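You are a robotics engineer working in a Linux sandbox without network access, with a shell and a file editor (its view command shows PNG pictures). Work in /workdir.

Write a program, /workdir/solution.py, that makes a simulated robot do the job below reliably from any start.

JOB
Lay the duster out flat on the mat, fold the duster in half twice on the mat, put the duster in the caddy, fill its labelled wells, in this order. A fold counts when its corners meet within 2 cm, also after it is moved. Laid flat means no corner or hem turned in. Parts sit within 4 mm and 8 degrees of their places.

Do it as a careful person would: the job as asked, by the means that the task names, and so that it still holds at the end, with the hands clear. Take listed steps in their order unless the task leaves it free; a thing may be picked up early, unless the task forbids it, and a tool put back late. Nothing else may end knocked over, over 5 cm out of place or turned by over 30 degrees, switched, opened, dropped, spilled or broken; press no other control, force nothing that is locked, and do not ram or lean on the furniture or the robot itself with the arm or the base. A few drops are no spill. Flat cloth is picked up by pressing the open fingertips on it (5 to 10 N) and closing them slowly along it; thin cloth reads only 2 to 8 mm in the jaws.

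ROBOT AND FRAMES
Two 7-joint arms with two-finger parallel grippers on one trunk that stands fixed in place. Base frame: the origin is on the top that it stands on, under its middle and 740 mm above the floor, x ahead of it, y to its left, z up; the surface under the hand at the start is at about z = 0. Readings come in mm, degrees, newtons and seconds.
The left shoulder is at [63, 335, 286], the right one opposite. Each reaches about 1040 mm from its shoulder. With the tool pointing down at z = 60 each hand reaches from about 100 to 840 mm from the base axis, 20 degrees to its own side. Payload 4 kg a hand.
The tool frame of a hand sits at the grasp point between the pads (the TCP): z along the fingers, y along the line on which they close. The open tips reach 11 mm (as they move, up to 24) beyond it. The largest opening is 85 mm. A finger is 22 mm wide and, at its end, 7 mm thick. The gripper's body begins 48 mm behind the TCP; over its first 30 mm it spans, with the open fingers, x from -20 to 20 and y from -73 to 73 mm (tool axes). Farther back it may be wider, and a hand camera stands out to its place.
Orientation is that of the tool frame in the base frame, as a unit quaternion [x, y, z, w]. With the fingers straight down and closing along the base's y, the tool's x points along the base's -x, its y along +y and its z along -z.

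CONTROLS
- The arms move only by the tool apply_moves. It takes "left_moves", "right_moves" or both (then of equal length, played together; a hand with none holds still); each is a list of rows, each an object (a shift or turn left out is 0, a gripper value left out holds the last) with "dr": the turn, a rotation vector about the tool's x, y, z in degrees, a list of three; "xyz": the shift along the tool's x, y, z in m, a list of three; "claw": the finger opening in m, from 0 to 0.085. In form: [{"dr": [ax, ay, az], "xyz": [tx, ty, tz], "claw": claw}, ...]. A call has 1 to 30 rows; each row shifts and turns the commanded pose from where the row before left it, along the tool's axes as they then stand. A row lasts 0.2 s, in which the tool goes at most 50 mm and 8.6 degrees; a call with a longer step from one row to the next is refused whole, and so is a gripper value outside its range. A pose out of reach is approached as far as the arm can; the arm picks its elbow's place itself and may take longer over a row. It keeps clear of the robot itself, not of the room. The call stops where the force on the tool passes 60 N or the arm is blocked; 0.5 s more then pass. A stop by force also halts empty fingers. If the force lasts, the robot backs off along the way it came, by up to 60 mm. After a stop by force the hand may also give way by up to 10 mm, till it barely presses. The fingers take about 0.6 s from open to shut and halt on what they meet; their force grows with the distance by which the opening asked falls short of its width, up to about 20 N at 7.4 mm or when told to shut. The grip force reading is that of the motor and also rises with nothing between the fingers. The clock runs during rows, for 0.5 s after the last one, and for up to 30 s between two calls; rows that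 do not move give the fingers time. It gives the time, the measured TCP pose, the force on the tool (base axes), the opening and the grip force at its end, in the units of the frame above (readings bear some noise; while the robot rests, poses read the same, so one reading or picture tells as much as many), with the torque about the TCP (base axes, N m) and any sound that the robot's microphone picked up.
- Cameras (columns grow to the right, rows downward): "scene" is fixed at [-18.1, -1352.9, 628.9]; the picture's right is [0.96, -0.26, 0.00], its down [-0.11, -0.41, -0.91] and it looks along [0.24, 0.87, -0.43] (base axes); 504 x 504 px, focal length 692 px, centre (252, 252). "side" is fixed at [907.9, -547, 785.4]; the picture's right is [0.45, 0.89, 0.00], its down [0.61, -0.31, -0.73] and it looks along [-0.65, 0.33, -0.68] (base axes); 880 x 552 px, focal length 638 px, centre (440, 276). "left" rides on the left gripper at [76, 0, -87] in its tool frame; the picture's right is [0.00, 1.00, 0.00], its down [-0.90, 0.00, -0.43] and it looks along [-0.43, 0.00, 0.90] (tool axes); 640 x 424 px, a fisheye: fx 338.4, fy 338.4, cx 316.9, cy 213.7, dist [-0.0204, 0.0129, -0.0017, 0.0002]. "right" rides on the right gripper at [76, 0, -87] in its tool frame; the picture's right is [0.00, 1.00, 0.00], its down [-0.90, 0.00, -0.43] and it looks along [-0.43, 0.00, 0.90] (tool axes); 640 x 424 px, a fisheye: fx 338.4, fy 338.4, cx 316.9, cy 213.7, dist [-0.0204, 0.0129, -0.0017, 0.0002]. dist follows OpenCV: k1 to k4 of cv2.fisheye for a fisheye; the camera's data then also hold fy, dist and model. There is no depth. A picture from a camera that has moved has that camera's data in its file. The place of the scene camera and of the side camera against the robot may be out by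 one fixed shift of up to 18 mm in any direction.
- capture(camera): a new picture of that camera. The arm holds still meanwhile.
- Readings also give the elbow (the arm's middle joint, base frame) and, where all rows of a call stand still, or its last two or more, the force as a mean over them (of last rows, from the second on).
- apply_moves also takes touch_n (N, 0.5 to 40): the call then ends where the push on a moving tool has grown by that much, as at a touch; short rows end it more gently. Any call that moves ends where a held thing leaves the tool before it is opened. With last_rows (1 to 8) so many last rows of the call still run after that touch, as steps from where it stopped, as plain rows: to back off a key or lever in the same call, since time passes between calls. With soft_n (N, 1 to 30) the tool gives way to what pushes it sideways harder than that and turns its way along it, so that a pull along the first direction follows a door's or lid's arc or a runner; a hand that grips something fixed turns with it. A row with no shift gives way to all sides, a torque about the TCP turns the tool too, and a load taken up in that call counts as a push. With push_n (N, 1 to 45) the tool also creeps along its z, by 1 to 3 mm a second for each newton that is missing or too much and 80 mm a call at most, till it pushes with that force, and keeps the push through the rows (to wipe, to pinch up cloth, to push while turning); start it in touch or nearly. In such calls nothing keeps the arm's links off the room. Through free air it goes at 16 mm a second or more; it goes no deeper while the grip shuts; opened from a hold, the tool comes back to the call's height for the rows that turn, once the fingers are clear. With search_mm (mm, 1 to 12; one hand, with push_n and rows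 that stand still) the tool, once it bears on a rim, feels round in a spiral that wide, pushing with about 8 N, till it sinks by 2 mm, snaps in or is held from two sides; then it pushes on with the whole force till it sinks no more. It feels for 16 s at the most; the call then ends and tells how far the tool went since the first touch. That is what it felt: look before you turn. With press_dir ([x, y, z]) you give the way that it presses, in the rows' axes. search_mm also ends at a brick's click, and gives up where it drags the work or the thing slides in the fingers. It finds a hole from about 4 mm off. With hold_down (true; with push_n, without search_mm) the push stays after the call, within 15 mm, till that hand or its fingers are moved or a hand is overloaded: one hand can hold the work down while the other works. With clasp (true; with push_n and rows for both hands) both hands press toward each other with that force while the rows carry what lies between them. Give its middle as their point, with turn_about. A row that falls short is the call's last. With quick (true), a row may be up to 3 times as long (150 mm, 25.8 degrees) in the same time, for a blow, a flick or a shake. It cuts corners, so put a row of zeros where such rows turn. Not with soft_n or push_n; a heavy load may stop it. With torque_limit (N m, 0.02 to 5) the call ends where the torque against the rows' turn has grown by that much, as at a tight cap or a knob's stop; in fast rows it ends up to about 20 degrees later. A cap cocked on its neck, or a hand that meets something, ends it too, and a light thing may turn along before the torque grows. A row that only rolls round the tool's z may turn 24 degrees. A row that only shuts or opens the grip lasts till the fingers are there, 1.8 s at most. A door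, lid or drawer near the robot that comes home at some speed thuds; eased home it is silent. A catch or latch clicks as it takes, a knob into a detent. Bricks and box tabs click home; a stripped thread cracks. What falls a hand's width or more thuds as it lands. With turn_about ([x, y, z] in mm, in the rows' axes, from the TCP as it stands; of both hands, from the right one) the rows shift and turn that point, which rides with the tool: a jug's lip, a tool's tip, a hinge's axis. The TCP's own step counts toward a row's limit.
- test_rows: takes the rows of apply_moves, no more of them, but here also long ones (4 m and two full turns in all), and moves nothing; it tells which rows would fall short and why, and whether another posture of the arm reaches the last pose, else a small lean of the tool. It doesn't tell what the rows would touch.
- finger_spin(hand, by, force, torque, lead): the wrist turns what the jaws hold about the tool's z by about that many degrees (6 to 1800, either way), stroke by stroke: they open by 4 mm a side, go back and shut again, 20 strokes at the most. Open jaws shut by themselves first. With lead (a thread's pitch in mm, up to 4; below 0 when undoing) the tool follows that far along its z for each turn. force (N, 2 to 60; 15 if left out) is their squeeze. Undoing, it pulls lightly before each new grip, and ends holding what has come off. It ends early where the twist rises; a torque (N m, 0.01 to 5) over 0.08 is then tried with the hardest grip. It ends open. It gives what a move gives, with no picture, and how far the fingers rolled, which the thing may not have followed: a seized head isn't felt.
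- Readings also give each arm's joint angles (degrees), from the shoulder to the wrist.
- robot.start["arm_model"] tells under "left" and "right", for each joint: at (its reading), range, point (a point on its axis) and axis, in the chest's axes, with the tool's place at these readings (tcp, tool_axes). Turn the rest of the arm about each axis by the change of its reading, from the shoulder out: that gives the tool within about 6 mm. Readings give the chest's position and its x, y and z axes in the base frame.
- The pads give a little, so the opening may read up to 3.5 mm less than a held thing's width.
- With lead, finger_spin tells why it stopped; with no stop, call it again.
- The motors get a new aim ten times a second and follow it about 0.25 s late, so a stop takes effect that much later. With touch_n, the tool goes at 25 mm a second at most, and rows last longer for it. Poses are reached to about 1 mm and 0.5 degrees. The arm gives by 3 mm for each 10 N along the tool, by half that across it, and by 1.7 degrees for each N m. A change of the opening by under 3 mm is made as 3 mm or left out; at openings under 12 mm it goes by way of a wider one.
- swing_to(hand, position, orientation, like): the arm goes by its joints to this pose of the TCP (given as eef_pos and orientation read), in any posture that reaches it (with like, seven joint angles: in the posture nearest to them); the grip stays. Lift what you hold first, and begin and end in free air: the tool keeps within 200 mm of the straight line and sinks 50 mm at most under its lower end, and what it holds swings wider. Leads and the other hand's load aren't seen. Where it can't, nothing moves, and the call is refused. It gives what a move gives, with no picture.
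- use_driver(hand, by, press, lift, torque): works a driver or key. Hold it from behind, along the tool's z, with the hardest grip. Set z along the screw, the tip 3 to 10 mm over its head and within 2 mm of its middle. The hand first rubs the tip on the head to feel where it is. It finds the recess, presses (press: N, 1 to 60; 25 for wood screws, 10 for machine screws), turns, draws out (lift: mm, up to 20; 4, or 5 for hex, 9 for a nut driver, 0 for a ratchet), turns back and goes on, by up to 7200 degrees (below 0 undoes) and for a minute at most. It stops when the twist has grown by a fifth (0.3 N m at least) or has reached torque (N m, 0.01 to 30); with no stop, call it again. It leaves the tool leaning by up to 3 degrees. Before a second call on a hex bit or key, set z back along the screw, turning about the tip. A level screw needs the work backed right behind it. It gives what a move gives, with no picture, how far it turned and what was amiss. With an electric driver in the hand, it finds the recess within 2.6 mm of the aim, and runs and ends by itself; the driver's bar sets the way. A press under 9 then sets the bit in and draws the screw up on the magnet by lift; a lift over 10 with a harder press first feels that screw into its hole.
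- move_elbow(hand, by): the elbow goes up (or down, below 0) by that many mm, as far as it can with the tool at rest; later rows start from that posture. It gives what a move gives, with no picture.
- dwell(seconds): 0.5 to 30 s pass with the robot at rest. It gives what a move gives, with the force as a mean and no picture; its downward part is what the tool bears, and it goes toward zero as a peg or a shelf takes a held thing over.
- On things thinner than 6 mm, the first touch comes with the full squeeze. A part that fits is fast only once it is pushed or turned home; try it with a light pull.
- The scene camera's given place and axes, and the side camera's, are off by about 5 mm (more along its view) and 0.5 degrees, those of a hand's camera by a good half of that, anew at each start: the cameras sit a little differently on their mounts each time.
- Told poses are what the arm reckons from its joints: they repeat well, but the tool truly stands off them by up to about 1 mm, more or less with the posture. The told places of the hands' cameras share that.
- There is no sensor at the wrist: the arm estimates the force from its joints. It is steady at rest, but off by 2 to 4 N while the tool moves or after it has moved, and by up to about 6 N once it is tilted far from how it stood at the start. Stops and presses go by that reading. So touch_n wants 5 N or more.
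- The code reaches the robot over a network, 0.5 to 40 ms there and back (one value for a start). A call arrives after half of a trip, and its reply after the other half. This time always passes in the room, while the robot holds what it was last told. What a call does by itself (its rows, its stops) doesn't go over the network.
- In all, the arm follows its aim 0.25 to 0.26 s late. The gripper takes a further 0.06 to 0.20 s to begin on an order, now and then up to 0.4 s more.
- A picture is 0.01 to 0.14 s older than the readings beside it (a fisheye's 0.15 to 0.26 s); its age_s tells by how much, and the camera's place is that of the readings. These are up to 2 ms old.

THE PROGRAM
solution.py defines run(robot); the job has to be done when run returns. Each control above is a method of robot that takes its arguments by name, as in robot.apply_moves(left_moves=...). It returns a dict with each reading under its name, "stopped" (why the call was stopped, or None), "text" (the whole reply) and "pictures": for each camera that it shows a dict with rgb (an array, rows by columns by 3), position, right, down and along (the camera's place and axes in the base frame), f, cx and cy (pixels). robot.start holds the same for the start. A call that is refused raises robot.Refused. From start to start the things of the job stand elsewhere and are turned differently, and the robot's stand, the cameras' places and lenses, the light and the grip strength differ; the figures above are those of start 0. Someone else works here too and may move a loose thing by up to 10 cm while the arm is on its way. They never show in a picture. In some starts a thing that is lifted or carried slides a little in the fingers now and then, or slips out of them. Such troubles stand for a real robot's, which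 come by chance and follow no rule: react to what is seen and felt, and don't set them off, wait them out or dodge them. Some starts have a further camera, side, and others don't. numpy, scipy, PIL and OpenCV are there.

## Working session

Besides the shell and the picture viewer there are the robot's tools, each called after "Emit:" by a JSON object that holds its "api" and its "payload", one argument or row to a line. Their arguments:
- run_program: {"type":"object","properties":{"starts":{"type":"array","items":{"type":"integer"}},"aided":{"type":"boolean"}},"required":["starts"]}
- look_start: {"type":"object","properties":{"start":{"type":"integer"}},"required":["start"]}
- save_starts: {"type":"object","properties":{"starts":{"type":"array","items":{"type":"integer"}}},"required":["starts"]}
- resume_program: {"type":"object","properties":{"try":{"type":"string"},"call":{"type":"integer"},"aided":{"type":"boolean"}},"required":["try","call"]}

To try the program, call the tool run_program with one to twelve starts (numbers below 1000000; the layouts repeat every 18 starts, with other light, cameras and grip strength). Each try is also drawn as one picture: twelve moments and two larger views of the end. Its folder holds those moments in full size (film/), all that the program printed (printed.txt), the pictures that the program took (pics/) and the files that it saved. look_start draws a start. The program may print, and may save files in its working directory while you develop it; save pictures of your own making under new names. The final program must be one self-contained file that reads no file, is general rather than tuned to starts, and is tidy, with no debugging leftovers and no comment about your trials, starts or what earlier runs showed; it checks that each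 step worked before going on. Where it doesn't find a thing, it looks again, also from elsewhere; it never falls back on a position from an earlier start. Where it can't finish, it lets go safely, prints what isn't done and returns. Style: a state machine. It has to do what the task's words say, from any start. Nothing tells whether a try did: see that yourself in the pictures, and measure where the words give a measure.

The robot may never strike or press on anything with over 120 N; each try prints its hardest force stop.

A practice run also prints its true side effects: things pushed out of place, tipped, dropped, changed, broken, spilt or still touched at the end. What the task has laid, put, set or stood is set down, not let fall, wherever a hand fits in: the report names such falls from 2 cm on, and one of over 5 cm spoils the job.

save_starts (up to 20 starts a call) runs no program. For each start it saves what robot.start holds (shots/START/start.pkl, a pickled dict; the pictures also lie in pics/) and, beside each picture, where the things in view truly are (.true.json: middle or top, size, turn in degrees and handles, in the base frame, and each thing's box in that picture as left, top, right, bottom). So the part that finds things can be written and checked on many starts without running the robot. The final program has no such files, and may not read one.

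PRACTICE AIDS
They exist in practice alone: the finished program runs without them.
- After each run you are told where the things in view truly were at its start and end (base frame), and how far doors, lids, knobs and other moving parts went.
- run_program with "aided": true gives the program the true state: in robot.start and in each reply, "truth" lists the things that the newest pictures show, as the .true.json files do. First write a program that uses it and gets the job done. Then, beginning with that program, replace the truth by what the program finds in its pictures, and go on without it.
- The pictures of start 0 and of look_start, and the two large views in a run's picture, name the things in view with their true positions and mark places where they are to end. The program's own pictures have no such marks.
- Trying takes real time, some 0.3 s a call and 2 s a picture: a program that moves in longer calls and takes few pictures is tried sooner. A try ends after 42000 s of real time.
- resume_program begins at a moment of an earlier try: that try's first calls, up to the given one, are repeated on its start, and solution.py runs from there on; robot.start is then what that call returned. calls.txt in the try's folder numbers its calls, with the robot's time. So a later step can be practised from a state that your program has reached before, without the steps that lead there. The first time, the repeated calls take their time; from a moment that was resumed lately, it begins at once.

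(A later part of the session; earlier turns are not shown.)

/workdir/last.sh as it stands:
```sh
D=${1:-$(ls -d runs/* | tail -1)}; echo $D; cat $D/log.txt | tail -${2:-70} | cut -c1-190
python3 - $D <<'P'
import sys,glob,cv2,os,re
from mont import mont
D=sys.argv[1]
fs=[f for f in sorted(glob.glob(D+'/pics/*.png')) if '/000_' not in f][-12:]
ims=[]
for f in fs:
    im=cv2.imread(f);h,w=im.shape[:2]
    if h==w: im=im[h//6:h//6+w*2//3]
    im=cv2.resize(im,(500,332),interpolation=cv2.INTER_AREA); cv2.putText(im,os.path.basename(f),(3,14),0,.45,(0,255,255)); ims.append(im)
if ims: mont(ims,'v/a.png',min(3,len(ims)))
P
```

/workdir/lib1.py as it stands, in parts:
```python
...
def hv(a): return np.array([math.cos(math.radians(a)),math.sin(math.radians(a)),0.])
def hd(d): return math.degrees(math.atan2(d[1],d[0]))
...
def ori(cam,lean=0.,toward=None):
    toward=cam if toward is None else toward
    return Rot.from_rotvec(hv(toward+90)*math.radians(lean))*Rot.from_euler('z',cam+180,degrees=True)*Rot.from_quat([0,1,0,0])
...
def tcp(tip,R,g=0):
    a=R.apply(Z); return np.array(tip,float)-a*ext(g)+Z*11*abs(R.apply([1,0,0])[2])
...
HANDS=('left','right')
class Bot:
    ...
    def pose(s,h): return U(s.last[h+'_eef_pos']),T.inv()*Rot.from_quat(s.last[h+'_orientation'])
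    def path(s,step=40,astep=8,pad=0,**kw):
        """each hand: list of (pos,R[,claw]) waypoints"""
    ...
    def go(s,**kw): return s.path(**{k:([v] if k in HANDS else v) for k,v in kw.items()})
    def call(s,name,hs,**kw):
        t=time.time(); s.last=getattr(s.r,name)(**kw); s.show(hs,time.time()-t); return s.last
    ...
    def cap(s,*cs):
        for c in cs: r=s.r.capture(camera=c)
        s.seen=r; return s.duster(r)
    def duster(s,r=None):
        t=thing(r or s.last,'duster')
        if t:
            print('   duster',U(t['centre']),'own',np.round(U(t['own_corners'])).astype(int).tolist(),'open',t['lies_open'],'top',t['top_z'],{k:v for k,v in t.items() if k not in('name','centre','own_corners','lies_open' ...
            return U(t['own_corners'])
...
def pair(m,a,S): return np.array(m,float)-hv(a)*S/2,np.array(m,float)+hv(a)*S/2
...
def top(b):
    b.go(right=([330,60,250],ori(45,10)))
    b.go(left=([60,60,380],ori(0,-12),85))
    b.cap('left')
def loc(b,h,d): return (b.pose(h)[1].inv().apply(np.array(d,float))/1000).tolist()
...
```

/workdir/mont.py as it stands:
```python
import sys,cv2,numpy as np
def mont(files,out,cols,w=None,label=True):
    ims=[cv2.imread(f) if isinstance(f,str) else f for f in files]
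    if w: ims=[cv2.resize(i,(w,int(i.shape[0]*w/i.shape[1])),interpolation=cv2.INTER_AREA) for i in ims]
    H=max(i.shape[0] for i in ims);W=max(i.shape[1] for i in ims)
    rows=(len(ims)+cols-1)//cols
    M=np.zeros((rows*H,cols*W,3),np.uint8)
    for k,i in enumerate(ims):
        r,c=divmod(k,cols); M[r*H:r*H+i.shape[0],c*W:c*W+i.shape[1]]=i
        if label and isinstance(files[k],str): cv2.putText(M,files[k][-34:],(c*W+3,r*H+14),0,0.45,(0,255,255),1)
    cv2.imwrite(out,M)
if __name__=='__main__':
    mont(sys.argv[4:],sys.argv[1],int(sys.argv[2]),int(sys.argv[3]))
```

Emit:
{"api": "resume_program", "payload": {
  "try": "013_start4",
  "call": 62,
  "aided": true
}}

```text
start 4: the program ran to its end; ended at 152 s after 17 calls; force stops 0; side effects: none; picture: runs/017_start4/film.png
truly, at the start (base frame, mm): duster middle [393.0, -526.0, 17.0], its own corners [[247.0, -512.0, 12.0], [364.0, -676.0, 5.0], [498.0, -587.0, 5.0], [402.0, -381.0, 5.0]], 34% lying open; mat top [110.0, -103.0, 2.0], turned 45.0 degrees; caddy top [391.0, -525.0, 4.0], turned 34.0 degrees; caddy middle [423.0, -503.0, 13.0], turned -56.0 degrees; tool oil dropper middle [174.0, -436.0, 54.0], turned -32.0 degrees; polish tin middle [396.0, -254.0, 23.0], turned 71.0 degrees; grease stick middle [266.0, -404.0, 40.0], turned 110.0 degrees; round brush middle [287.0, -322.0, 53.0], turned -50.0 degrees; deep twenty-four socket middle [585.0, -682.0, 33.0], turned -57.0 degrees; spark plug socket middle [641.0, -623.0, 32.0], turned -66.0 degrees; short thirty-two socket middle [524.0, -744.0, 19.0], turned 151.0 degrees; tall socket extension middle [639.0, -740.0, 63.0], turned -75.0 degrees; deep eighteen socket middle [576.0, -797.0, 33.0], turned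 165.0 degrees; drive adaptor middle [705.0, -565.0, 20.0], turned -58.0 degrees; deep twenty-seven socket middle [699.0, -679.0, 33.0], turned -60.0 degrees; short twenty-four socket middle [756.0, -619.0, 19.0], turned 175.0 degrees
truly, at the end (base frame, mm): duster middle [261.0, -68.0, 5.0], its own corners [[434.0, -119.0, 8.0], [449.0, -139.0, 1.0], [202.0, 116.0, 3.0], [200.0, 109.0, 16.0]], 52% lying open; mat top [110.0, -103.0, 2.0], turned 45.0 degrees; caddy top [391.0, -525.0, 4.0], turned 34.0 degrees; caddy middle [423.0, -503.0, 13.0], turned -56.0 degrees; tool oil dropper middle [601.0, -171.0, 54.0], turned 146.0 degrees; polish tin middle [488.0, -234.0, 23.0], turned 67.0 degrees; grease stick middle [652.0, -227.0, 40.0], turned -96.0 degrees; round brush middle [708.0, -276.0, 53.0], turned 85.0 degrees
```

```bash
cd /workdir && sh last.sh
```

```text
runs/017_start4
   duster [79.2 43.8  4. ] own [[247, -142, 15], [269, 206, 1], [-87, 224, 3], [-90, -128, 5]] open 0.98 top 15.0 {}
t=132.0 rt=2 l [-50.1 -91.  169. ] F=[1.3, 1.9, -0.4] gap=30.5 g=0.0 J=[ 91  29  -7  95   4  56 -55] elb=[-196  127  654] 
t=132.0 rt=2 r [269.3 -79.8 149.4] F=[0.8, -1.1, 1.4] gap=29.7 g=0.1 J=[-29  27  -3 122 -12  68 -12] elb=[ 309 -148  661] 
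t=133.6 rt=3 r [ 216.2 -130.4   31.8] F=[-0.5, -0.8, 1.0] gap=29.7 g=0.1 J=[-33  44  -2 137 -11  37  -2] elb=[ 411 -144  590] 
t=136.1 rt=12 r [ 216.5 -115.1   27.9] F=[-3.2, -3.0, 4.9] gap=2.5 g=4.6 J=[-31  45  -3 136 -13  38  -4] elb=[ 414 -131  585] 
   duster [79.9 41.7  4. ] own [[217, -134, 20], [270, 201, 1], [-84, 224, 3], [-91, -129, 4]] open 0.96 top 23.0 {}
t=137.6 rt=9 l [ -46.  -116.2   29.1] F=[-0.8, 1.6, -0.1] gap=30.5 g=0.0 J=[ 94  45  -6  98   6  38 -58] elb=[-143   52  586] 
t=140.1 rt=19 l [ -44.1 -101.9   27.9] F=[0.4, -1.8, 5.2] gap=4.5 g=2.4 J=[ 93  44  -5 100   6  36 -57] elb=[-141   59  590] 
   duster [77.8 42.4  4. ] own [[217, -134, 20], [269, 202, 1], [-86, 224, 3], [-69, -122, 21]] open 0.94 top 29.0 {}
   duster [77.8 42.4  4. ] own [[217, -134, 20], [269, 202, 1], [-86, 224, 3], [-69, -122, 21]] open 0.94 top 29.0 {}
t=145.2 rt=39 l [-39.5 197.4  36.8] F=[1.6, -2.7, 2.2] gap=1.7 g=24.7 J=[ 55  31  -4 132   7  18 -21] elb=[-127  238  646] 
t=145.2 rt=39 r [221.9 180.6  36.3] F=[-1.8, 2.1, 1.0] gap=2.8 g=5.0 J=[ 28  36  -4 117   6  27 -81] elb=[204  39 626] 
   duster [ 86.3 130.1   5. ] own [[234, 168, 32], [269, 210, 1], [-85, 222, 3], [-80, 210, 19]] open 0.52 top 34.0 {}
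t=146.8 rt=11 l [-41.6 198.   36.1] F=[0.1, -0.8, 0.5] gap=34.7 g=0.1 J=[ 55  31  -4 132   8  17 -21] elb=[-127  238  646] 
t=146.8 rt=11 r [221.8 180.8  36.5] F=[0.7, -0.9, 0.5] gap=34.7 g=0.0 J=[ 28  36  -4 117   6  27 -81] elb=[205  38 626] 
   duster [ 82.7 130.8   5. ] own [[232, 195, 39], [265, 214, 1], [-90, 220, 3], [-86, 214, 16]] open 0.52 top 39.0 {}
t=148.2 rt=6 l [-41.2 198.2 116.4] F=[-0.3, 1.5, -0.1] gap=59.9 g=0.0 J=[ 52  19  -8 127   4  35 -18] elb=[-208  260  685] 
t=148.2 rt=6 r [222.9 179.3 117.1] F=[0.3, 0.3, 0.5] gap=60.8 g=0.1 J=[ 26  26  -5 114   4  41 -79] elb=[190 -24 664] 
   duster [ 82.  131.5   5. ] own [[240, 218, 8], [265, 214, 1], [-90, 220, 3], [-86, 214, 16]] open 0.52 top 23.0 {}
t=150.0 rt=1 r [328.7  59.6 251.1] F=[0.7, -0.7, 0.2] gap=60.8 g=0.0 J=[ -7  14 -15 103   2  73  -9] elb=[ 207 -139  695] 
t=152.1 rt=2 l [ 59.6  59.  380.4] F=[0.6, 2.0, 0.5] gap=85.1 g=0.0 J=[ 66  12 -14  81  10  78 -36] elb=[-257  243  697] 
   duster [ 82.  131.5   5. ] own [[240, 218, 8], [265, 214, 1], [-90, 220, 3], [-86, 214, 16]] open 0.52 top 23.0 {}
```

View /workdir/v/a.png

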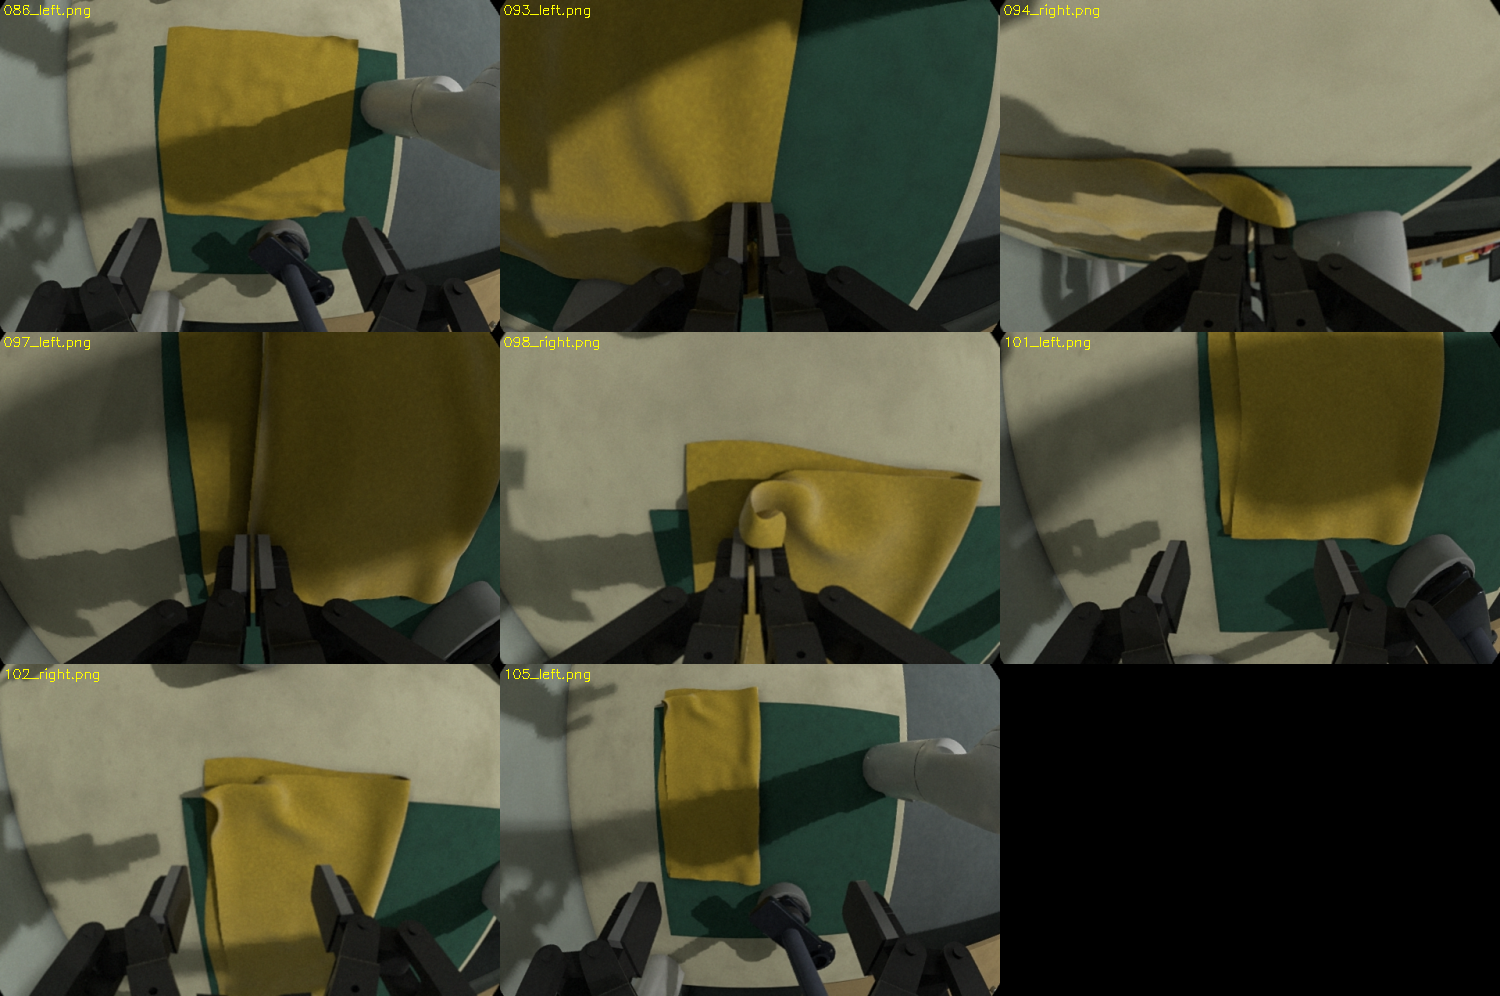

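```bash
cd /workdir && tail -2 runs/016_start4/calls.txt; cat >> lib1.py <<'E'
def edgegrip(b,h,c,out,R,op=30,inset=27,push=6,zs=2,follow=1.):
    p=np.r_[c[:2],0]-hv(out)*(inset-op/2)
    b.path(**{h:[(tcp(p+Z*(zs+45),R,op),R,op),(tcp(p+Z*(zs+4),R,op),R,op)]})
    gs=list(np.arange(op-6,12.5,-6));rows=[{}]*3;g0=op
    for g in gs+[0]:
        if g==0: rows+=[{'claw':0.,'xyz':loc(b,h,-hv(out)*g0/2*follow)}]
        else: rows+=[{'claw':g/1000,'xyz':loc(b,h,-hv(out)*(g0-g)/2*follow)}]
        g0=g
    b.call('apply_moves',[h],**{h+'_moves':rows+[{}]*3},push_n=push,press_dir=R.inv().apply(-Z).tolist())
    b.duster()
E
cat > e16.py <<'E'
def run(robot):
    b=Bot(robot)
    c=b.duster(robot.start)
    b.go(left=([-80,220,300],ori(0),85))
    R=ori(90,6,0)
    b.go(right=([250,130,120],R,36))
    e=np.array([264,130,0]);f=np.array([-92,137,0])
    edgegrip(b,'right',e,0,R,36,32,zs=4)
    b.cap('right')
    p0=e-[32,0,0];p1=f+[32,0,0]
    W=[]
    for s,z,lean in[(.06,40,6),(.25,105,0),(.5,135,0),(.75,110,-5),(.94,55,-10),(1,16,-10)]:
        R=ori(90,lean,0);W.append((tcp(p0+(p1-p0)*s+Z*z,R),R))
    b.path(right=W[:3],step=20)
    b.cap('side','left')
    b.path(right=W[3:5],step=20)
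    b.cap('side')
    b.path(right=W[5:],step=20)
    b.cap('right')
    b.go(right=(None,None,35),pad=1);b.duster()
    b.go(right=(b.pose('right')[0]+[0,0,80],None,60))
    top(b)
E
cat lib1.py e16.py > solution.py
```

```text
75 149.1 s capture
76 149.1 s capture
```

Emit:
{"api": "resume_program", "payload": {
  "try": "016_start4",
  "call": 76,
  "aided": true
}}

```text
start 4: the program ran to its end; ended at 173 s after 17 calls; force stops 0; side effects: none; picture: runs/018_start4/film.png
truly, at the start (base frame, mm): duster middle [393.0, -526.0, 17.0], its own corners [[247.0, -512.0, 12.0], [364.0, -676.0, 5.0], [498.0, -587.0, 5.0], [402.0, -381.0, 5.0]], 34% lying open; mat top [110.0, -103.0, 2.0], turned 45.0 degrees; caddy top [391.0, -525.0, 4.0], turned 34.0 degrees; caddy middle [423.0, -503.0, 13.0], turned -56.0 degrees; tool oil dropper middle [174.0, -436.0, 54.0], turned -32.0 degrees; polish tin middle [396.0, -254.0, 23.0], turned 71.0 degrees; grease stick middle [266.0, -404.0, 40.0], turned 110.0 degrees; round brush middle [287.0, -322.0, 53.0], turned -50.0 degrees; deep twenty-four socket middle [585.0, -682.0, 33.0], turned -57.0 degrees; spark plug socket middle [641.0, -623.0, 32.0], turned -66.0 degrees; short thirty-two socket middle [524.0, -744.0, 19.0], turned 151.0 degrees; tall socket extension middle [639.0, -740.0, 63.0], turned -75.0 degrees; deep eighteen socket middle [576.0, -797.0, 33.0], turned 165.0 degrees; drive adaptor middle [705.0, -565.0, 20.0], turned -58.0 degrees; deep twenty-seven socket middle [699.0, -679.0, 33.0], turned -60.0 degrees; short twenty-four socket middle [756.0, -619.0, 19.0], turned 175.0 degrees
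truly, at the end (base frame, mm): duster middle [238.0, -27.0, 9.0], its own corners [[284.0, 31.0, 11.0], [393.0, -31.0, 1.0], [206.0, 116.0, 3.0], [216.0, 111.0, 21.0]], 36% lying open; mat top [110.0, -103.0, 2.0], turned 45.0 degrees; caddy top [391.0, -525.0, 4.0], turned 34.0 degrees; caddy middle [423.0, -503.0, 13.0], turned -56.0 degrees; tool oil dropper middle [601.0, -171.0, 54.0], turned 146.0 degrees; polish tin middle [488.0, -234.0, 23.0], turned 67.0 degrees; grease stick middle [652.0, -227.0, 40.0], turned -96.0 degrees; round brush middle [708.0, -276.0, 53.0], turned 85.0 degrees
```

```bash
cd /workdir && sh last.sh
```

```text
runs/018_start4
   duster [ 84.1 139.3   5. ] own [[267, 226, 1], [266, 212, 2], [-88, 223, 3], [-78, 224, 22]] open 0.5 top 22.0 {}
t=150.6 rt=1 l [-79.1 220.6 300.5] F=[0.9, 0.8, 0.1] gap=85.1 g=0.0 J=[ 46  -4  -8 112  -1  72  -9] elb=[-373  277  705] 
t=153.5 rt=2 r [250.1 130.3 120.1] F=[1.5, -0.1, 0.9] gap=36.1 g=0.1 J=[ -6  27 -34 117  14  42   9] elb=[277 -81 661] 
t=154.8 rt=1 r [252.  129.1  30. ] F=[-0.1, -0.3, 0.4] gap=36.1 g=0.0 J=[  1  38 -25 122  22  26   4] elb=[309 -13 617] 
t=157.3 rt=9 r [235.  130.8  27.7] F=[1.9, -1.3, 5.3] gap=2.0 g=9.6 J=[  4  38 -24 123  22  25   2] elb=[298  -4 618] 
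   duster [ 85.6 139.3   5. ] own [[276, 206, 11], [266, 195, 8], [-87, 223, 3], [-77, 226, 20]] open 0.48 top 20.0 {}
   duster [ 85.6 139.3   5. ] own [[276, 206, 11], [266, 195, 8], [-87, 223, 3], [-77, 226, 20]] open 0.48 top 20.0 {}
t=160.2 rt=12 r [ 85.3 132.7 156.9] F=[1.0, -0.6, -1.6] gap=2.0 g=10.1 J=[ 27  18 -31 119  13  46 -21] elb=[172 -74 686] 
   duster [ 60.1 142.1  23. ] own [[147, 181, 122], [203, 230, 10], [-87, 223, 3], [-77, 226, 21]] open 0.39 top 147.0 {}
t=164.2 rt=16 r [  3.6 135.  126.3] F=[-0.9, 0.4, 1.4] gap=2.0 g=9.7 J=[102  27  43 118 -18  45  -3] elb=[-31 -83 660] 
   duster [ 37.5 145.   19. ] own [[-21, 221, 105], [149, 251, 1], [-87, 223, 3], [-77, 226, 21]] open 0.36 top 116.0 {}
t=165.0 rt=3 r [  3.7 135.1 126.5] F=[-0.6, 0.0, 1.3] gap=2.0 g=9.5 J=[101  26  43 118 -18  45  -3] elb=[-30 -84 660] 
   duster [ 37.5 145.   19. ] own [[-18, 222, 104], [149, 251, 1], [-87, 223, 3], [-77, 226, 21]] open 0.36 top 117.0 {}
t=166.8 rt=5 r [  3.7 135.1 126.4] F=[-0.7, 0.1, 1.3] gap=35.3 g=0.1 J=[101  26  43 118 -18  45  -3] elb=[-30 -84 660] 
   duster [ 36.8 144.2   9. ] own [[28, 218, 11], [149, 251, 1], [-87, 223, 3], [-76, 226, 21]] open 0.36 top 43.0 {}
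t=167.7 rt=1 r [  2.9 134.4 207. ] F=[0.6, -1.1, 0.5] gap=59.9 g=0.0 J=[107  17  47 112  -9  58 -11] elb=[  14 -127  686] 
t=170.2 rt=2 r [330.3  60.3 250.5] F=[-0.3, -0.9, 0.8] gap=59.9 g=0.0 J=[ 54  21  65 104 -17  77  17] elb=[110 -39 676] 
t=172.7 rt=2 l [ 59.4  60.5 379.6] F=[0.1, 1.8, 1.1] gap=85.1 g=0.0 J=[ 61  12 -20  81  12  77 -37] elb=[-256  252  697] 
   duster [ 36.8 144.2   9. ] own [[28, 218, 11], [149, 251, 1], [-87, 223, 3], [-76, 226, 21]] open 0.36 top 43.0 {}
```

View /workdir/v/a.png

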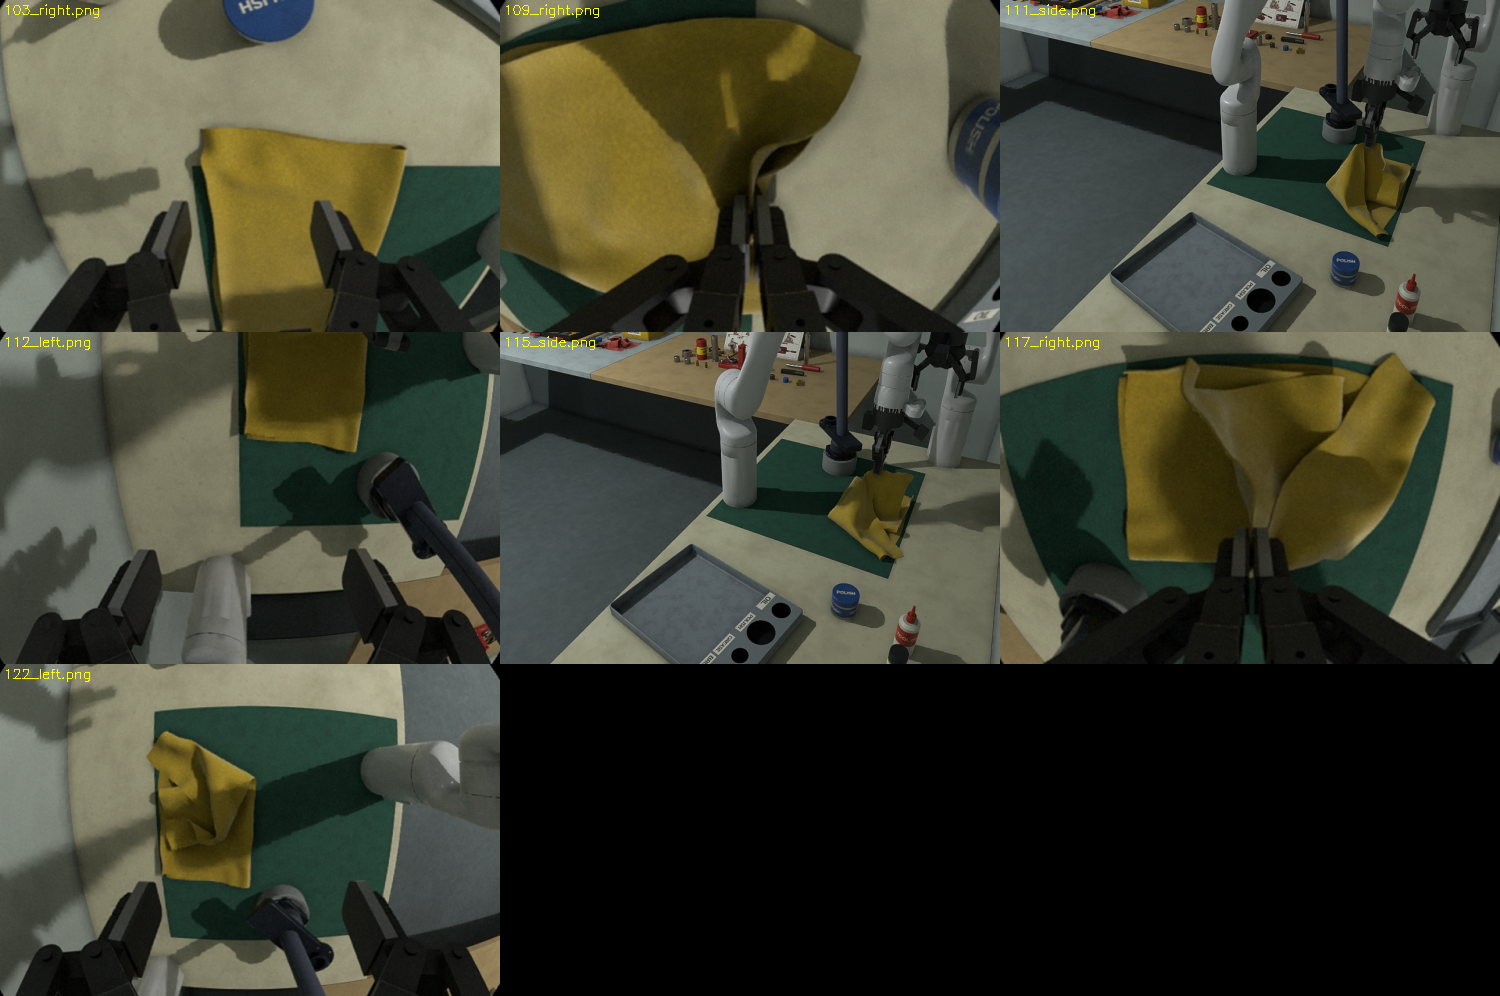

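```bash
cd /workdir && cat >> lib1.py <<'E'
def pinch2(b,h,p,R,op=30,push=7,zs=4,d=None,st=5):
    p=np.r_[p[:2],0]
    b.path(**{h:[(tcp(p+Z*(zs+45),R,op),R,op),(tcp(p+Z*(zs+4),R,op),R,op)]})
    rows=[{}]*3;g0=op
    for g in list(np.arange(op-st,11.9,-st))+[0]:
        rows+=[{'claw':g/1000}]
        if d is not None: rows[-1]['xyz']=loc(b,h,d*(g0-g)/2)
        g0=g
    b.call('apply_moves',[h],**{h+'_moves':rows+[{}]*4},push_n=push,press_dir=R.inv().apply(-Z).tolist())
    b.duster()
E
cat > e17.py <<'E'
def run(robot):
    b=Bot(robot)
    c=b.duster(robot.start)
    pinch2(b,'right',c[1]+hv(-135)*42,ori(-45),40,8)
    pinch2(b,'left',c[2]+hv(-45)*35,ori(45),30,10,zs=6)
    b.cap('left','right')
    b.go(left=(b.pose('left')[0]+[10,-10,70],None),right=(b.pose('right')[0]+[-10,-10,70],None),step=15)
    b.cap('left','right','side')
E
cat lib1.py e17.py > solution.py
```

```text
(no output)
```

Emit:
{"api": "resume_program", "payload": {
  "try": "016_start4",
  "call": 76,
  "aided": true
}}

```text
start 4: the program ran to its end; ended at 170 s after 10 calls; force stops 0; side effects: duster is still touched; picture: runs/019_start4/film.png
truly, at the start (base frame, mm): duster middle [393.0, -526.0, 17.0], its own corners [[247.0, -512.0, 12.0], [364.0, -676.0, 5.0], [498.0, -587.0, 5.0], [402.0, -381.0, 5.0]], 34% lying open; mat top [110.0, -103.0, 2.0], turned 45.0 degrees; caddy top [391.0, -525.0, 4.0], turned 34.0 degrees; caddy middle [423.0, -503.0, 13.0], turned -56.0 degrees; tool oil dropper middle [174.0, -436.0, 54.0], turned -32.0 degrees; polish tin middle [396.0, -254.0, 23.0], turned 71.0 degrees; grease stick middle [266.0, -404.0, 40.0], turned 110.0 degrees; round brush middle [287.0, -322.0, 53.0], turned -50.0 degrees; deep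 twenty-four socket middle [585.0, -682.0, 33.0], turned -57.0 degrees; spark plug socket middle [641.0, -623.0, 32.0], turned -66.0 degrees; short thirty-two socket middle [524.0, -744.0, 19.0], turned 151.0 degrees; tall socket extension middle [639.0, -740.0, 63.0], turned -75.0 degrees; deep eighteen socket middle [576.0, -797.0, 33.0], turned 165.0 degrees; drive adaptor middle [705.0, -565.0, 20.0], turned -58.0 degrees; deep twenty-seven socket middle [699.0, -679.0, 33.0], turned -60.0 degrees; short twenty-four socket middle [756.0, -619.0, 19.0], turned 175.0 degrees
truly, at the end (base frame, mm): duster middle [281.0, -60.0, 19.0], its own corners [[420.0, -107.0, 75.0], [448.0, -133.0, 1.0], [212.0, 113.0, 7.0], [222.0, 93.0, 69.0]], 46% lying open; mat top [110.0, -103.0, 2.0], turned 45.0 degrees; caddy top [391.0, -525.0, 4.0], turned 34.0 degrees; caddy middle [423.0, -503.0, 13.0], turned -56.0 degrees; tool oil dropper middle [601.0, -171.0, 54.0], turned 146.0 degrees; polish tin middle [488.0, -234.0, 23.0], turned 67.0 degrees; grease stick middle [652.0, -227.0, 40.0], turned -96.0 degrees; round brush middle [708.0, -276.0, 53.0], turned 85.0 degrees
```

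```bash
cd /workdir && sh last.sh
```

```text
runs/019_start4
   duster [ 84.1 139.3   5. ] own [[267, 226, 1], [266, 212, 2], [-88, 223, 3], [-78, 224, 22]] open 0.5 top 22.0 {}
t=151.9 rt=4 r [235.5 182.7  30.2] F=[-0.1, 0.6, -0.5] gap=40.0 g=0.0 J=[  34   37    7  116   -8   27 -111] elb=[181  52 621] 
t=161.8 rt=43 r [236.  183.4  28. ] F=[-0.1, -0.7, 8.9] gap=3.6 g=2.5 J=[  33   37    6  117   -9   26 -110] elb=[184  54 620] 
   duster [ 96.2 145.7   6. ] own [[253, 212, 2], [250, 202, 1], [-81, 222, 3], [-71, 225, 21]] open 0.47 top 29.0 {}
t=163.9 rt=8 l [-63.6 197.8  33. ] F=[0.6, 0.8, 0.7] gap=30.0 g=0.1 J=[ 61  30   2 136  -5  14 -55] elb=[-135  215  648] 
t=168.0 rt=25 l [-62.2 197.8  28.3] F=[-0.1, -0.1, 8.7] gap=2.0 g=24.8 J=[ 61  31   2 136  -5  12 -54] elb=[-129  214  645] 
   duster [ 93.3 149.9   6. ] own [[253, 212, 2], [250, 202, 1], [-66, 209, 2], [-61, 225, 14]] open 0.47 top 27.0 {}
   duster [ 93.3 149.9   6. ] own [[253, 212, 2], [250, 202, 1], [-66, 209, 2], [-61, 225, 14]] open 0.47 top 27.0 {}
t=169.6 rt=9 l [-52.6 188.5  95.4] F=[0.7, 0.7, -1.0] gap=2.0 g=24.5 J=[ 65  20   5 131  -3  29 -57] elb=[-202  226  680] 
t=169.6 rt=9 r [225.3 172.1  94.2] F=[1.2, -1.2, -0.5] gap=1.7 g=25.2 J=[  37   28   10  117   -7   36 -113] elb=[157  -1 658] 
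   duster [ 90.5 151.3  19. ] own [[222, 216, 75], [260, 218, 1], [-81, 225, 7], [-59, 218, 69]] open 0.46 top 96.0 {}
```

View /workdir/v/a.png

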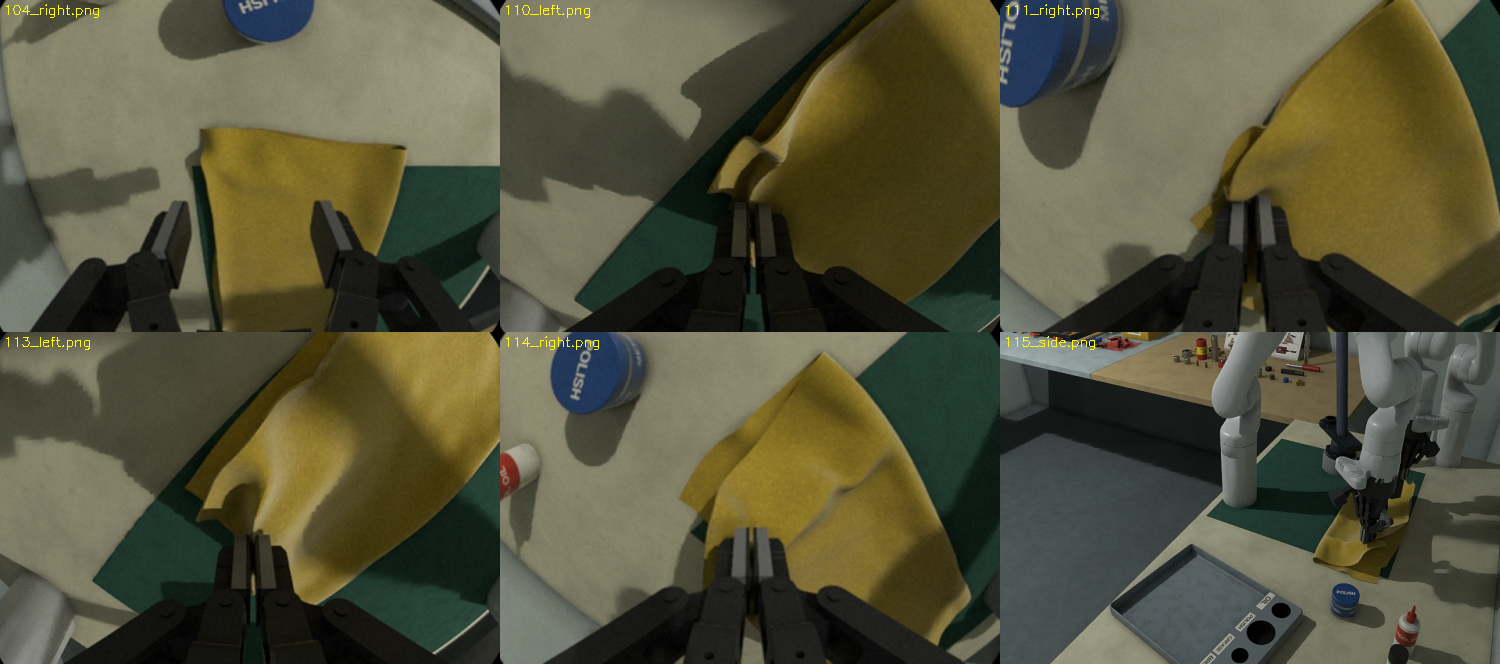

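```bash
cd /workdir && cat > e17.py <<'E'
def run(robot):
    b=Bot(robot)
    c=b.duster(robot.start)
    pinch2(b,'right',c[1]+hv(-135)*50,ori(-45),64,7,d=hv(-135))
    c=b.duster()
    pinch2(b,'left',c[2]+hv(-45)*24,ori(45),50,7,zs=6,d=hv(-45))
    b.cap('left','right')
    b.go(left=(b.pose('left')[0]+[10,-10,70],None),right=(b.pose('right')[0]+[-10,-10,70],None),step=15)
    b.cap('left','right','side')
E
cat lib1.py e17.py > solution.py
```

```text
(no output)
```

Emit:
{"api": "resume_program", "payload": {
  "try": "016_start4",
  "call": 76,
  "aided": true
}}

```text
start 4: the program ran to its end; ended at 163 s after 10 calls; force stops 0; side effects: duster is still touched; picture: runs/020_start4/film.png
truly, at the start (base frame, mm): duster middle [393.0, -526.0, 17.0], its own corners [[247.0, -512.0, 12.0], [364.0, -676.0, 5.0], [498.0, -587.0, 5.0], [402.0, -381.0, 5.0]], 34% lying open; mat top [110.0, -103.0, 2.0], turned 45.0 degrees; caddy top [391.0, -525.0, 4.0], turned 34.0 degrees; caddy middle [423.0, -503.0, 13.0], turned -56.0 degrees; tool oil dropper middle [174.0, -436.0, 54.0], turned -32.0 degrees; polish tin middle [396.0, -254.0, 23.0], turned 71.0 degrees; grease stick middle [266.0, -404.0, 40.0], turned 110.0 degrees; round brush middle [287.0, -322.0, 53.0], turned -50.0 degrees; deep twenty-four socket middle [585.0, -682.0, 33.0], turned -57.0 degrees; spark plug socket middle [641.0, -623.0, 32.0], turned -66.0 degrees; short thirty-two socket middle [524.0, -744.0, 19.0], turned 151.0 degrees; tall socket extension middle [639.0, -740.0, 63.0], turned -75.0 degrees; deep eighteen socket middle [576.0, -797.0, 33.0], turned 165.0 degrees; drive adaptor middle [705.0, -565.0, 20.0], turned -58.0 degrees; deep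 twenty-seven socket middle [699.0, -679.0, 33.0], turned -60.0 degrees; short twenty-four socket middle [756.0, -619.0, 19.0], turned 175.0 degrees
truly, at the end (base frame, mm): duster middle [265.0, -66.0, 33.0], its own corners [[383.0, -143.0, 58.0], [372.0, -142.0, 50.0], [217.0, 63.0, 60.0], [209.0, 52.0, 90.0]], 40% lying open; mat top [110.0, -103.0, 2.0], turned 45.0 degrees; caddy top [391.0, -525.0, 4.0], turned 34.0 degrees; caddy middle [423.0, -503.0, 13.0], turned -56.0 degrees; tool oil dropper middle [601.0, -171.0, 54.0], turned 146.0 degrees; polish tin middle [488.0, -234.0, 23.0], turned 67.0 degrees; grease stick middle [652.0, -227.0, 40.0], turned -96.0 degrees; round brush middle [708.0, -276.0, 53.0], turned 85.0 degrees
```

```bash
cd /workdir && sh last.sh
```

```text
runs/020_start4
   duster [ 84.1 139.3   5. ] own [[267, 226, 1], [266, 212, 2], [-88, 223, 3], [-78, 224, 22]] open 0.5 top 22.0 {}
t=151.3 rt=2 r [230.2 176.9  25.8] F=[0.0, 0.4, -0.1] gap=64.1 g=0.0 J=[  34   37    6  118   -9   25 -111] elb=[180  54 620] 
t=155.4 rt=21 r [209.  156.8  28.4] F=[1.5, -1.1, 6.7] gap=3.9 g=7.9 J=[  37   35    7  123  -10   22 -113] elb=[166  44 629] 
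   duster [ 84.9 138.6   6. ] own [[231, 180, 3], [224, 169, 3], [-87, 223, 3], [-76, 225, 21]] open 0.46 top 32.0 {}
   duster [ 84.9 138.6   6. ] own [[231, 180, 3], [224, 169, 3], [-87, 223, 3], [-76, 225, 21]] open 0.46 top 32.0 {}
t=157.5 rt=13 l [-70.  205.6  30.8] F=[1.3, 0.0, 0.8] gap=50.1 g=0.1 J=[ 60  31   2 137  -5  12 -53] elb=[-133  220  648] 
t=161.0 rt=24 l [-51.8 187.9  27.9] F=[0.1, 2.0, 8.0] gap=2.8 g=24.8 J=[ 63  32   3 134  -6  14 -55] elb=[-127  209  642] 
   duster [ 84.9 137.2   6. ] own [[231, 180, 3], [224, 169, 3], [-55, 194, 3], [-50, 190, 22]] open 0.45 top 32.0 {}
   duster [ 84.9 137.2   6. ] own [[231, 180, 3], [224, 169, 3], [-55, 194, 3], [-50, 190, 22]] open 0.45 top 32.0 {}
t=162.6 rt=10 l [-41.8 177.6  96. ] F=[0.7, 0.4, -0.5] gap=2.8 g=25.4 J=[ 67  22   6 128  -4  30 -58] elb=[-195  219  677] 
t=162.6 rt=10 r [197.8 144.5  95. ] F=[0.4, -0.8, -0.3] gap=3.9 g=7.4 J=[  41   25   10  122   -7   33 -116] elb=[143 -20 667] 
   duster [ 83.4 135.8  33. ] own [[221, 165, 58], [213, 158, 50], [-42, 193, 60], [-40, 180, 90]] open 0.4 top 99.0 {}
```

View /workdir/v/a.png

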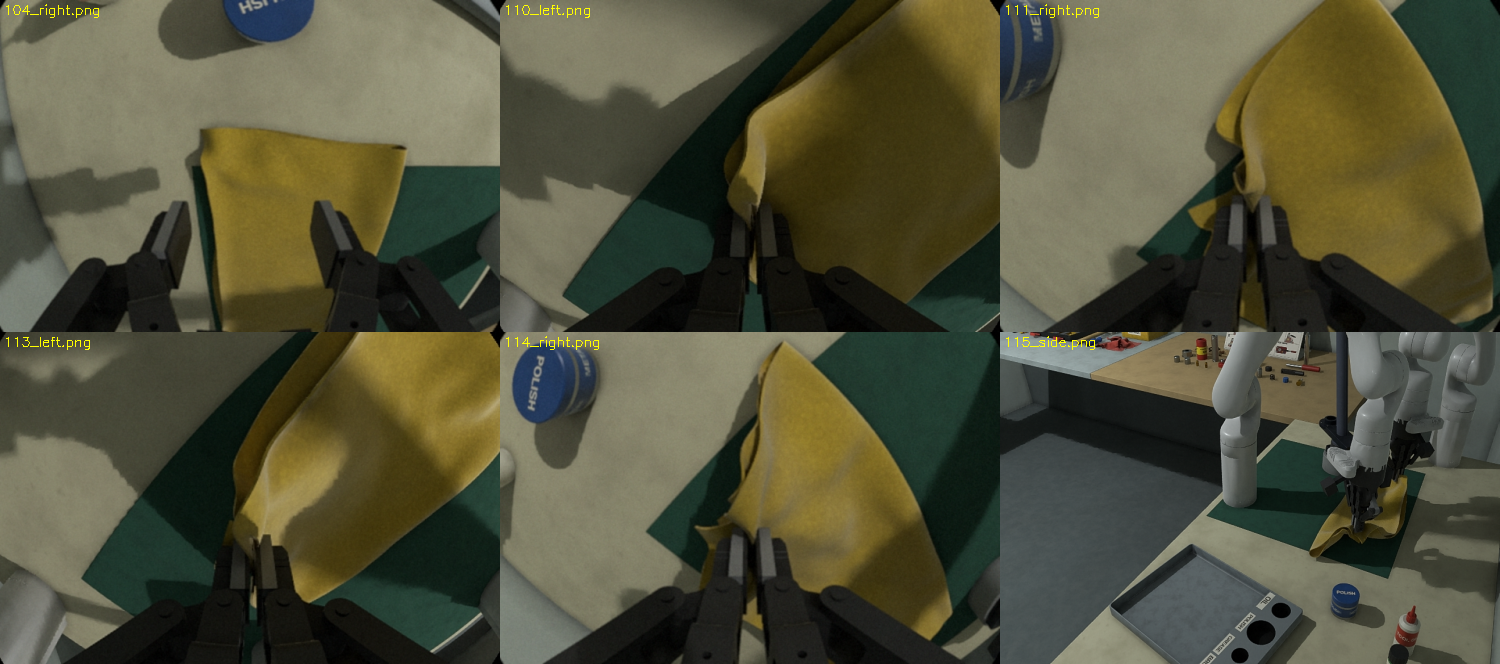

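```bash
cd /workdir && cat > e18.py <<'E'
def named(c):
    m=c.mean(0);return [c[np.argmax((c-m)@hv(a))]*[1,1,0] for a in(-135,-45,45,135)]
def run(robot):
    b=Bot(robot)
    A,Bc,C,D=named(b.duster(robot.start))
    l0=(A+D)/2;r0=(Bc+C)/2;a=hd(r0-l0);m=(l0+r0)/2
    l0,r0=pair(m,a,262)
    R=ori(a)
    b.go(left=(l0+[20,20,170],R,36),right=(r0+Z*150,R,36))
    b.path(left=[(tcp(l0+Z*6,R,36),R)],right=[(tcp(r0+Z*6,R,36),R)])
    rows=[{}]*3+[{'claw':g/1000} for g in(31,26,21,16,12,0)]+[{}]*4
    b.call('apply_moves',HANDS,left_moves=rows,right_moves=rows,push_n=6);b.duster()
    b.cap('left','right')
    def W(*ws):
        o={'left':[],'right':[]}
        for u,v,z in ws:
            l,r=pair([u,v,z],0,258);o['left'].append((tcp(l,R),R));o['right'].append((tcp(r,R),R))
        return o
    b.path(**W((m[0]+5,m[1],100),(m[0]+8,m[1],195)),step=20)
    b.cap('side','right')
    b.path(**W((m[0]+8,25,190),(m[0]+5,75,135),(m[0]-3,150,65),(m[0]-8,212,12)),step=20)
    b.cap('side')
    b.go(left=(None,None,40),right=(None,None,40),pad=1);b.duster()
    b.go(left=(b.pose('left')[0]+[0,0,80],None,60),right=(b.pose('right')[0]+[0,0,80],None,60))
    top(b)
E
cat lib1.py e18.py > solution.py
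```

```text
(no output)
```

Emit:
{"api": "resume_program", "payload": {
  "try": "013_start4",
  "call": 62,
  "aided": true
}}

```text
start 4: the program ran to its end; ended at 154 s after 15 calls; force stops 0; side effects: none; picture: runs/021_start4/film.png
truly, at the start (base frame, mm): duster middle [393.0, -526.0, 17.0], its own corners [[247.0, -512.0, 12.0], [364.0, -676.0, 5.0], [498.0, -587.0, 5.0], [402.0, -381.0, 5.0]], 34% lying open; mat top [110.0, -103.0, 2.0], turned 45.0 degrees; caddy top [391.0, -525.0, 4.0], turned 34.0 degrees; caddy middle [423.0, -503.0, 13.0], turned -56.0 degrees; tool oil dropper middle [174.0, -436.0, 54.0], turned -32.0 degrees; polish tin middle [396.0, -254.0, 23.0], turned 71.0 degrees; grease stick middle [266.0, -404.0, 40.0], turned 110.0 degrees; round brush middle [287.0, -322.0, 53.0], turned -50.0 degrees; deep twenty-four socket middle [585.0, -682.0, 33.0], turned -57.0 degrees; spark plug socket middle [641.0, -623.0, 32.0], turned -66.0 degrees; short thirty-two socket middle [524.0, -744.0, 19.0], turned 151.0 degrees; tall socket extension middle [639.0, -740.0, 63.0], turned -75.0 degrees; deep eighteen socket middle [576.0, -797.0, 33.0], turned 165.0 degrees; drive adaptor middle [705.0, -565.0, 20.0], turned -58.0 degrees; deep twenty-seven socket middle [699.0, -679.0, 33.0], turned -60.0 degrees; short twenty-four socket middle [756.0, -619.0, 19.0], turned 175.0 degrees
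truly, at the end (base frame, mm): duster middle [256.0, -59.0, 5.0], its own corners [[326.0, -249.0, 13.0], [327.0, -241.0, 1.0], [75.0, 8.0, 3.0], [76.0, -1.0, 7.0]], 51% lying open; mat top [110.0, -103.0, 2.0], turned 45.0 degrees; caddy top [391.0, -525.0, 4.0], turned 34.0 degrees; caddy middle [423.0, -503.0, 13.0], turned -56.0 degrees; tool oil dropper middle [601.0, -171.0, 54.0], turned 146.0 degrees; polish tin middle [488.0, -234.0, 23.0], turned 67.0 degrees; grease stick middle [652.0, -227.0, 40.0], turned -96.0 degrees; round brush middle [708.0, -276.0, 53.0], turned 85.0 degrees
```

```bash
cd /workdir && sh last.sh
```

```text
runs/021_start4
   duster [79.2 43.8  4. ] own [[247, -142, 15], [269, 206, 1], [-87, 224, 3], [-90, -128, 5]] open 0.98 top 15.0 {}
t=131.8 rt=1 l [-25.9  65.5 169.1] F=[0.7, 1.1, 1.0] gap=36.4 g=0.0 J=[ 75  19  -4 112   2  49 -32] elb=[-218  207  683] 
t=131.8 rt=1 r [215.5  34.9 150.4] F=[1.2, -0.2, 1.1] gap=35.6 g=0.1 J=[ 10   7 -15 134   3  39 -75] elb=[ 160 -157  703] 
t=133.1 rt=1 l [-46.5  46.7  28.2] F=[0.4, 2.0, 0.3] gap=36.4 g=0.0 J=[ 80  36  -3 121   4  23 -38] elb=[-137  134  626] 
t=133.1 rt=1 r [215.2  33.4  28.3] F=[-0.5, 0.0, 0.1] gap=35.6 g=0.1 J=[ 21  30  -3 143  14   7 -85] elb=[218  -6 650] 
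t=141.6 rt=42 l [-45.5  46.   27.7] F=[1.5, 2.0, 5.8] gap=2.5 g=2.8 J=[ 80  36  -2 121   4  23 -38] elb=[-137  132  626] 
t=141.6 rt=42 r [215.1  33.2  27.4] F=[-0.5, -0.6, 7.2] gap=2.5 g=5.2 J=[ 20  30  -4 143  14   6 -85] elb=[218  -5 649] 
   duster [79.9 41.7  5. ] own [[256, -126, 9], [267, 190, 1], [-88, 207, 3], [-91, -114, 4]] open 0.9 top 31.0 {}
   duster [79.9 41.7  5. ] own [[256, -126, 9], [267, 190, 1], [-88, 207, 3], [-91, -114, 4]] open 0.9 top 31.0 {}
t=144.1 rt=12 l [-36.6  40.5 216.6] F=[0.7, 0.0, -0.1] gap=2.5 g=3.1 J=[ 78  16  -5 106   2  58 -36] elb=[-242  213  691] 
t=144.1 rt=12 r [221.3  41.5 218.3] F=[0.5, -0.9, -0.4] gap=2.5 g=5.3 J=[  8   0 -14 125   0  55 -70] elb=[ 129 -200  707] 
   duster [ 88.4  38.9 113. ] own [[270, 16, 37], [258, 49, 29], [-74, 58, 27], [-76, 24, 28]] open 0.1 top 208.0 {}
t=147.8 rt=17 l [-53.  211.7  36. ] F=[-0.2, 1.4, 0.1] gap=2.5 g=2.5 J=[ 54  31  -3 134   5  16 -14] elb=[-130  242  648] 
t=147.8 rt=17 r [206.3 210.7  34.6] F=[0.0, -0.3, 0.9] gap=2.5 g=5.3 J=[ 26  39 -10 112  13  31 -93] elb=[214  52 614] 
   duster [ 71.4 133.6   5. ] own [[256, 49, 13], [252, 57, 1], [-103, 54, 3], [-96, 48, 8]] open 0.49 top 25.0 {}
t=149.2 rt=3 l [-52.8 211.6  36.5] F=[-0.1, 0.6, 0.9] gap=40.3 g=0.1 J=[ 55  30  -2 134   5  16 -14] elb=[-130  241  649] 
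t=149.2 rt=3 r [206.2 210.   34.5] F=[0.4, -0.3, 0.9] gap=40.3 g=0.0 J=[ 26  39 -10 112  13  31 -93] elb=[214  52 615] 
   duster [ 72.1 134.4   5. ] own [[256, 49, 13], [251, 56, 1], [-103, 54, 3], [-96, 48, 7]] open 0.51 top 18.0 {}
t=150.1 rt=1 l [-52.5 212.3 116.7] F=[1.5, -0.3, 0.5] gap=60.5 g=0.1 J=[ 52  17  -5 130   3  34 -12] elb=[-218  261  688] 
t=150.1 rt=1 r [206.3 210.2 114.9] F=[1.2, -1.1, 0.9] gap=60.5 g=0.0 J=[ 24  29 -13 108   9  43 -90] elb=[202  -6 653] 
t=152.1 rt=1 r [330.   59.9 250.5] F=[1.3, 0.0, -0.3] gap=60.5 g=0.1 J=[-15  16 -26 102   5  74 -12] elb=[ 226 -145  691] 
t=154.4 rt=2 l [ 58.9  59.  380. ] F=[0.7, 0.9, 1.6] gap=85.1 g=0.1 J=[ 68  12 -12  81   9  78 -35] elb=[-260  243  698] 
   duster [ 72.1 134.4   5. ] own [[256, 49, 13], [251, 56, 1], [-103, 54, 3], [-96, 48, 7]] open 0.51 top 18.0 {}
```

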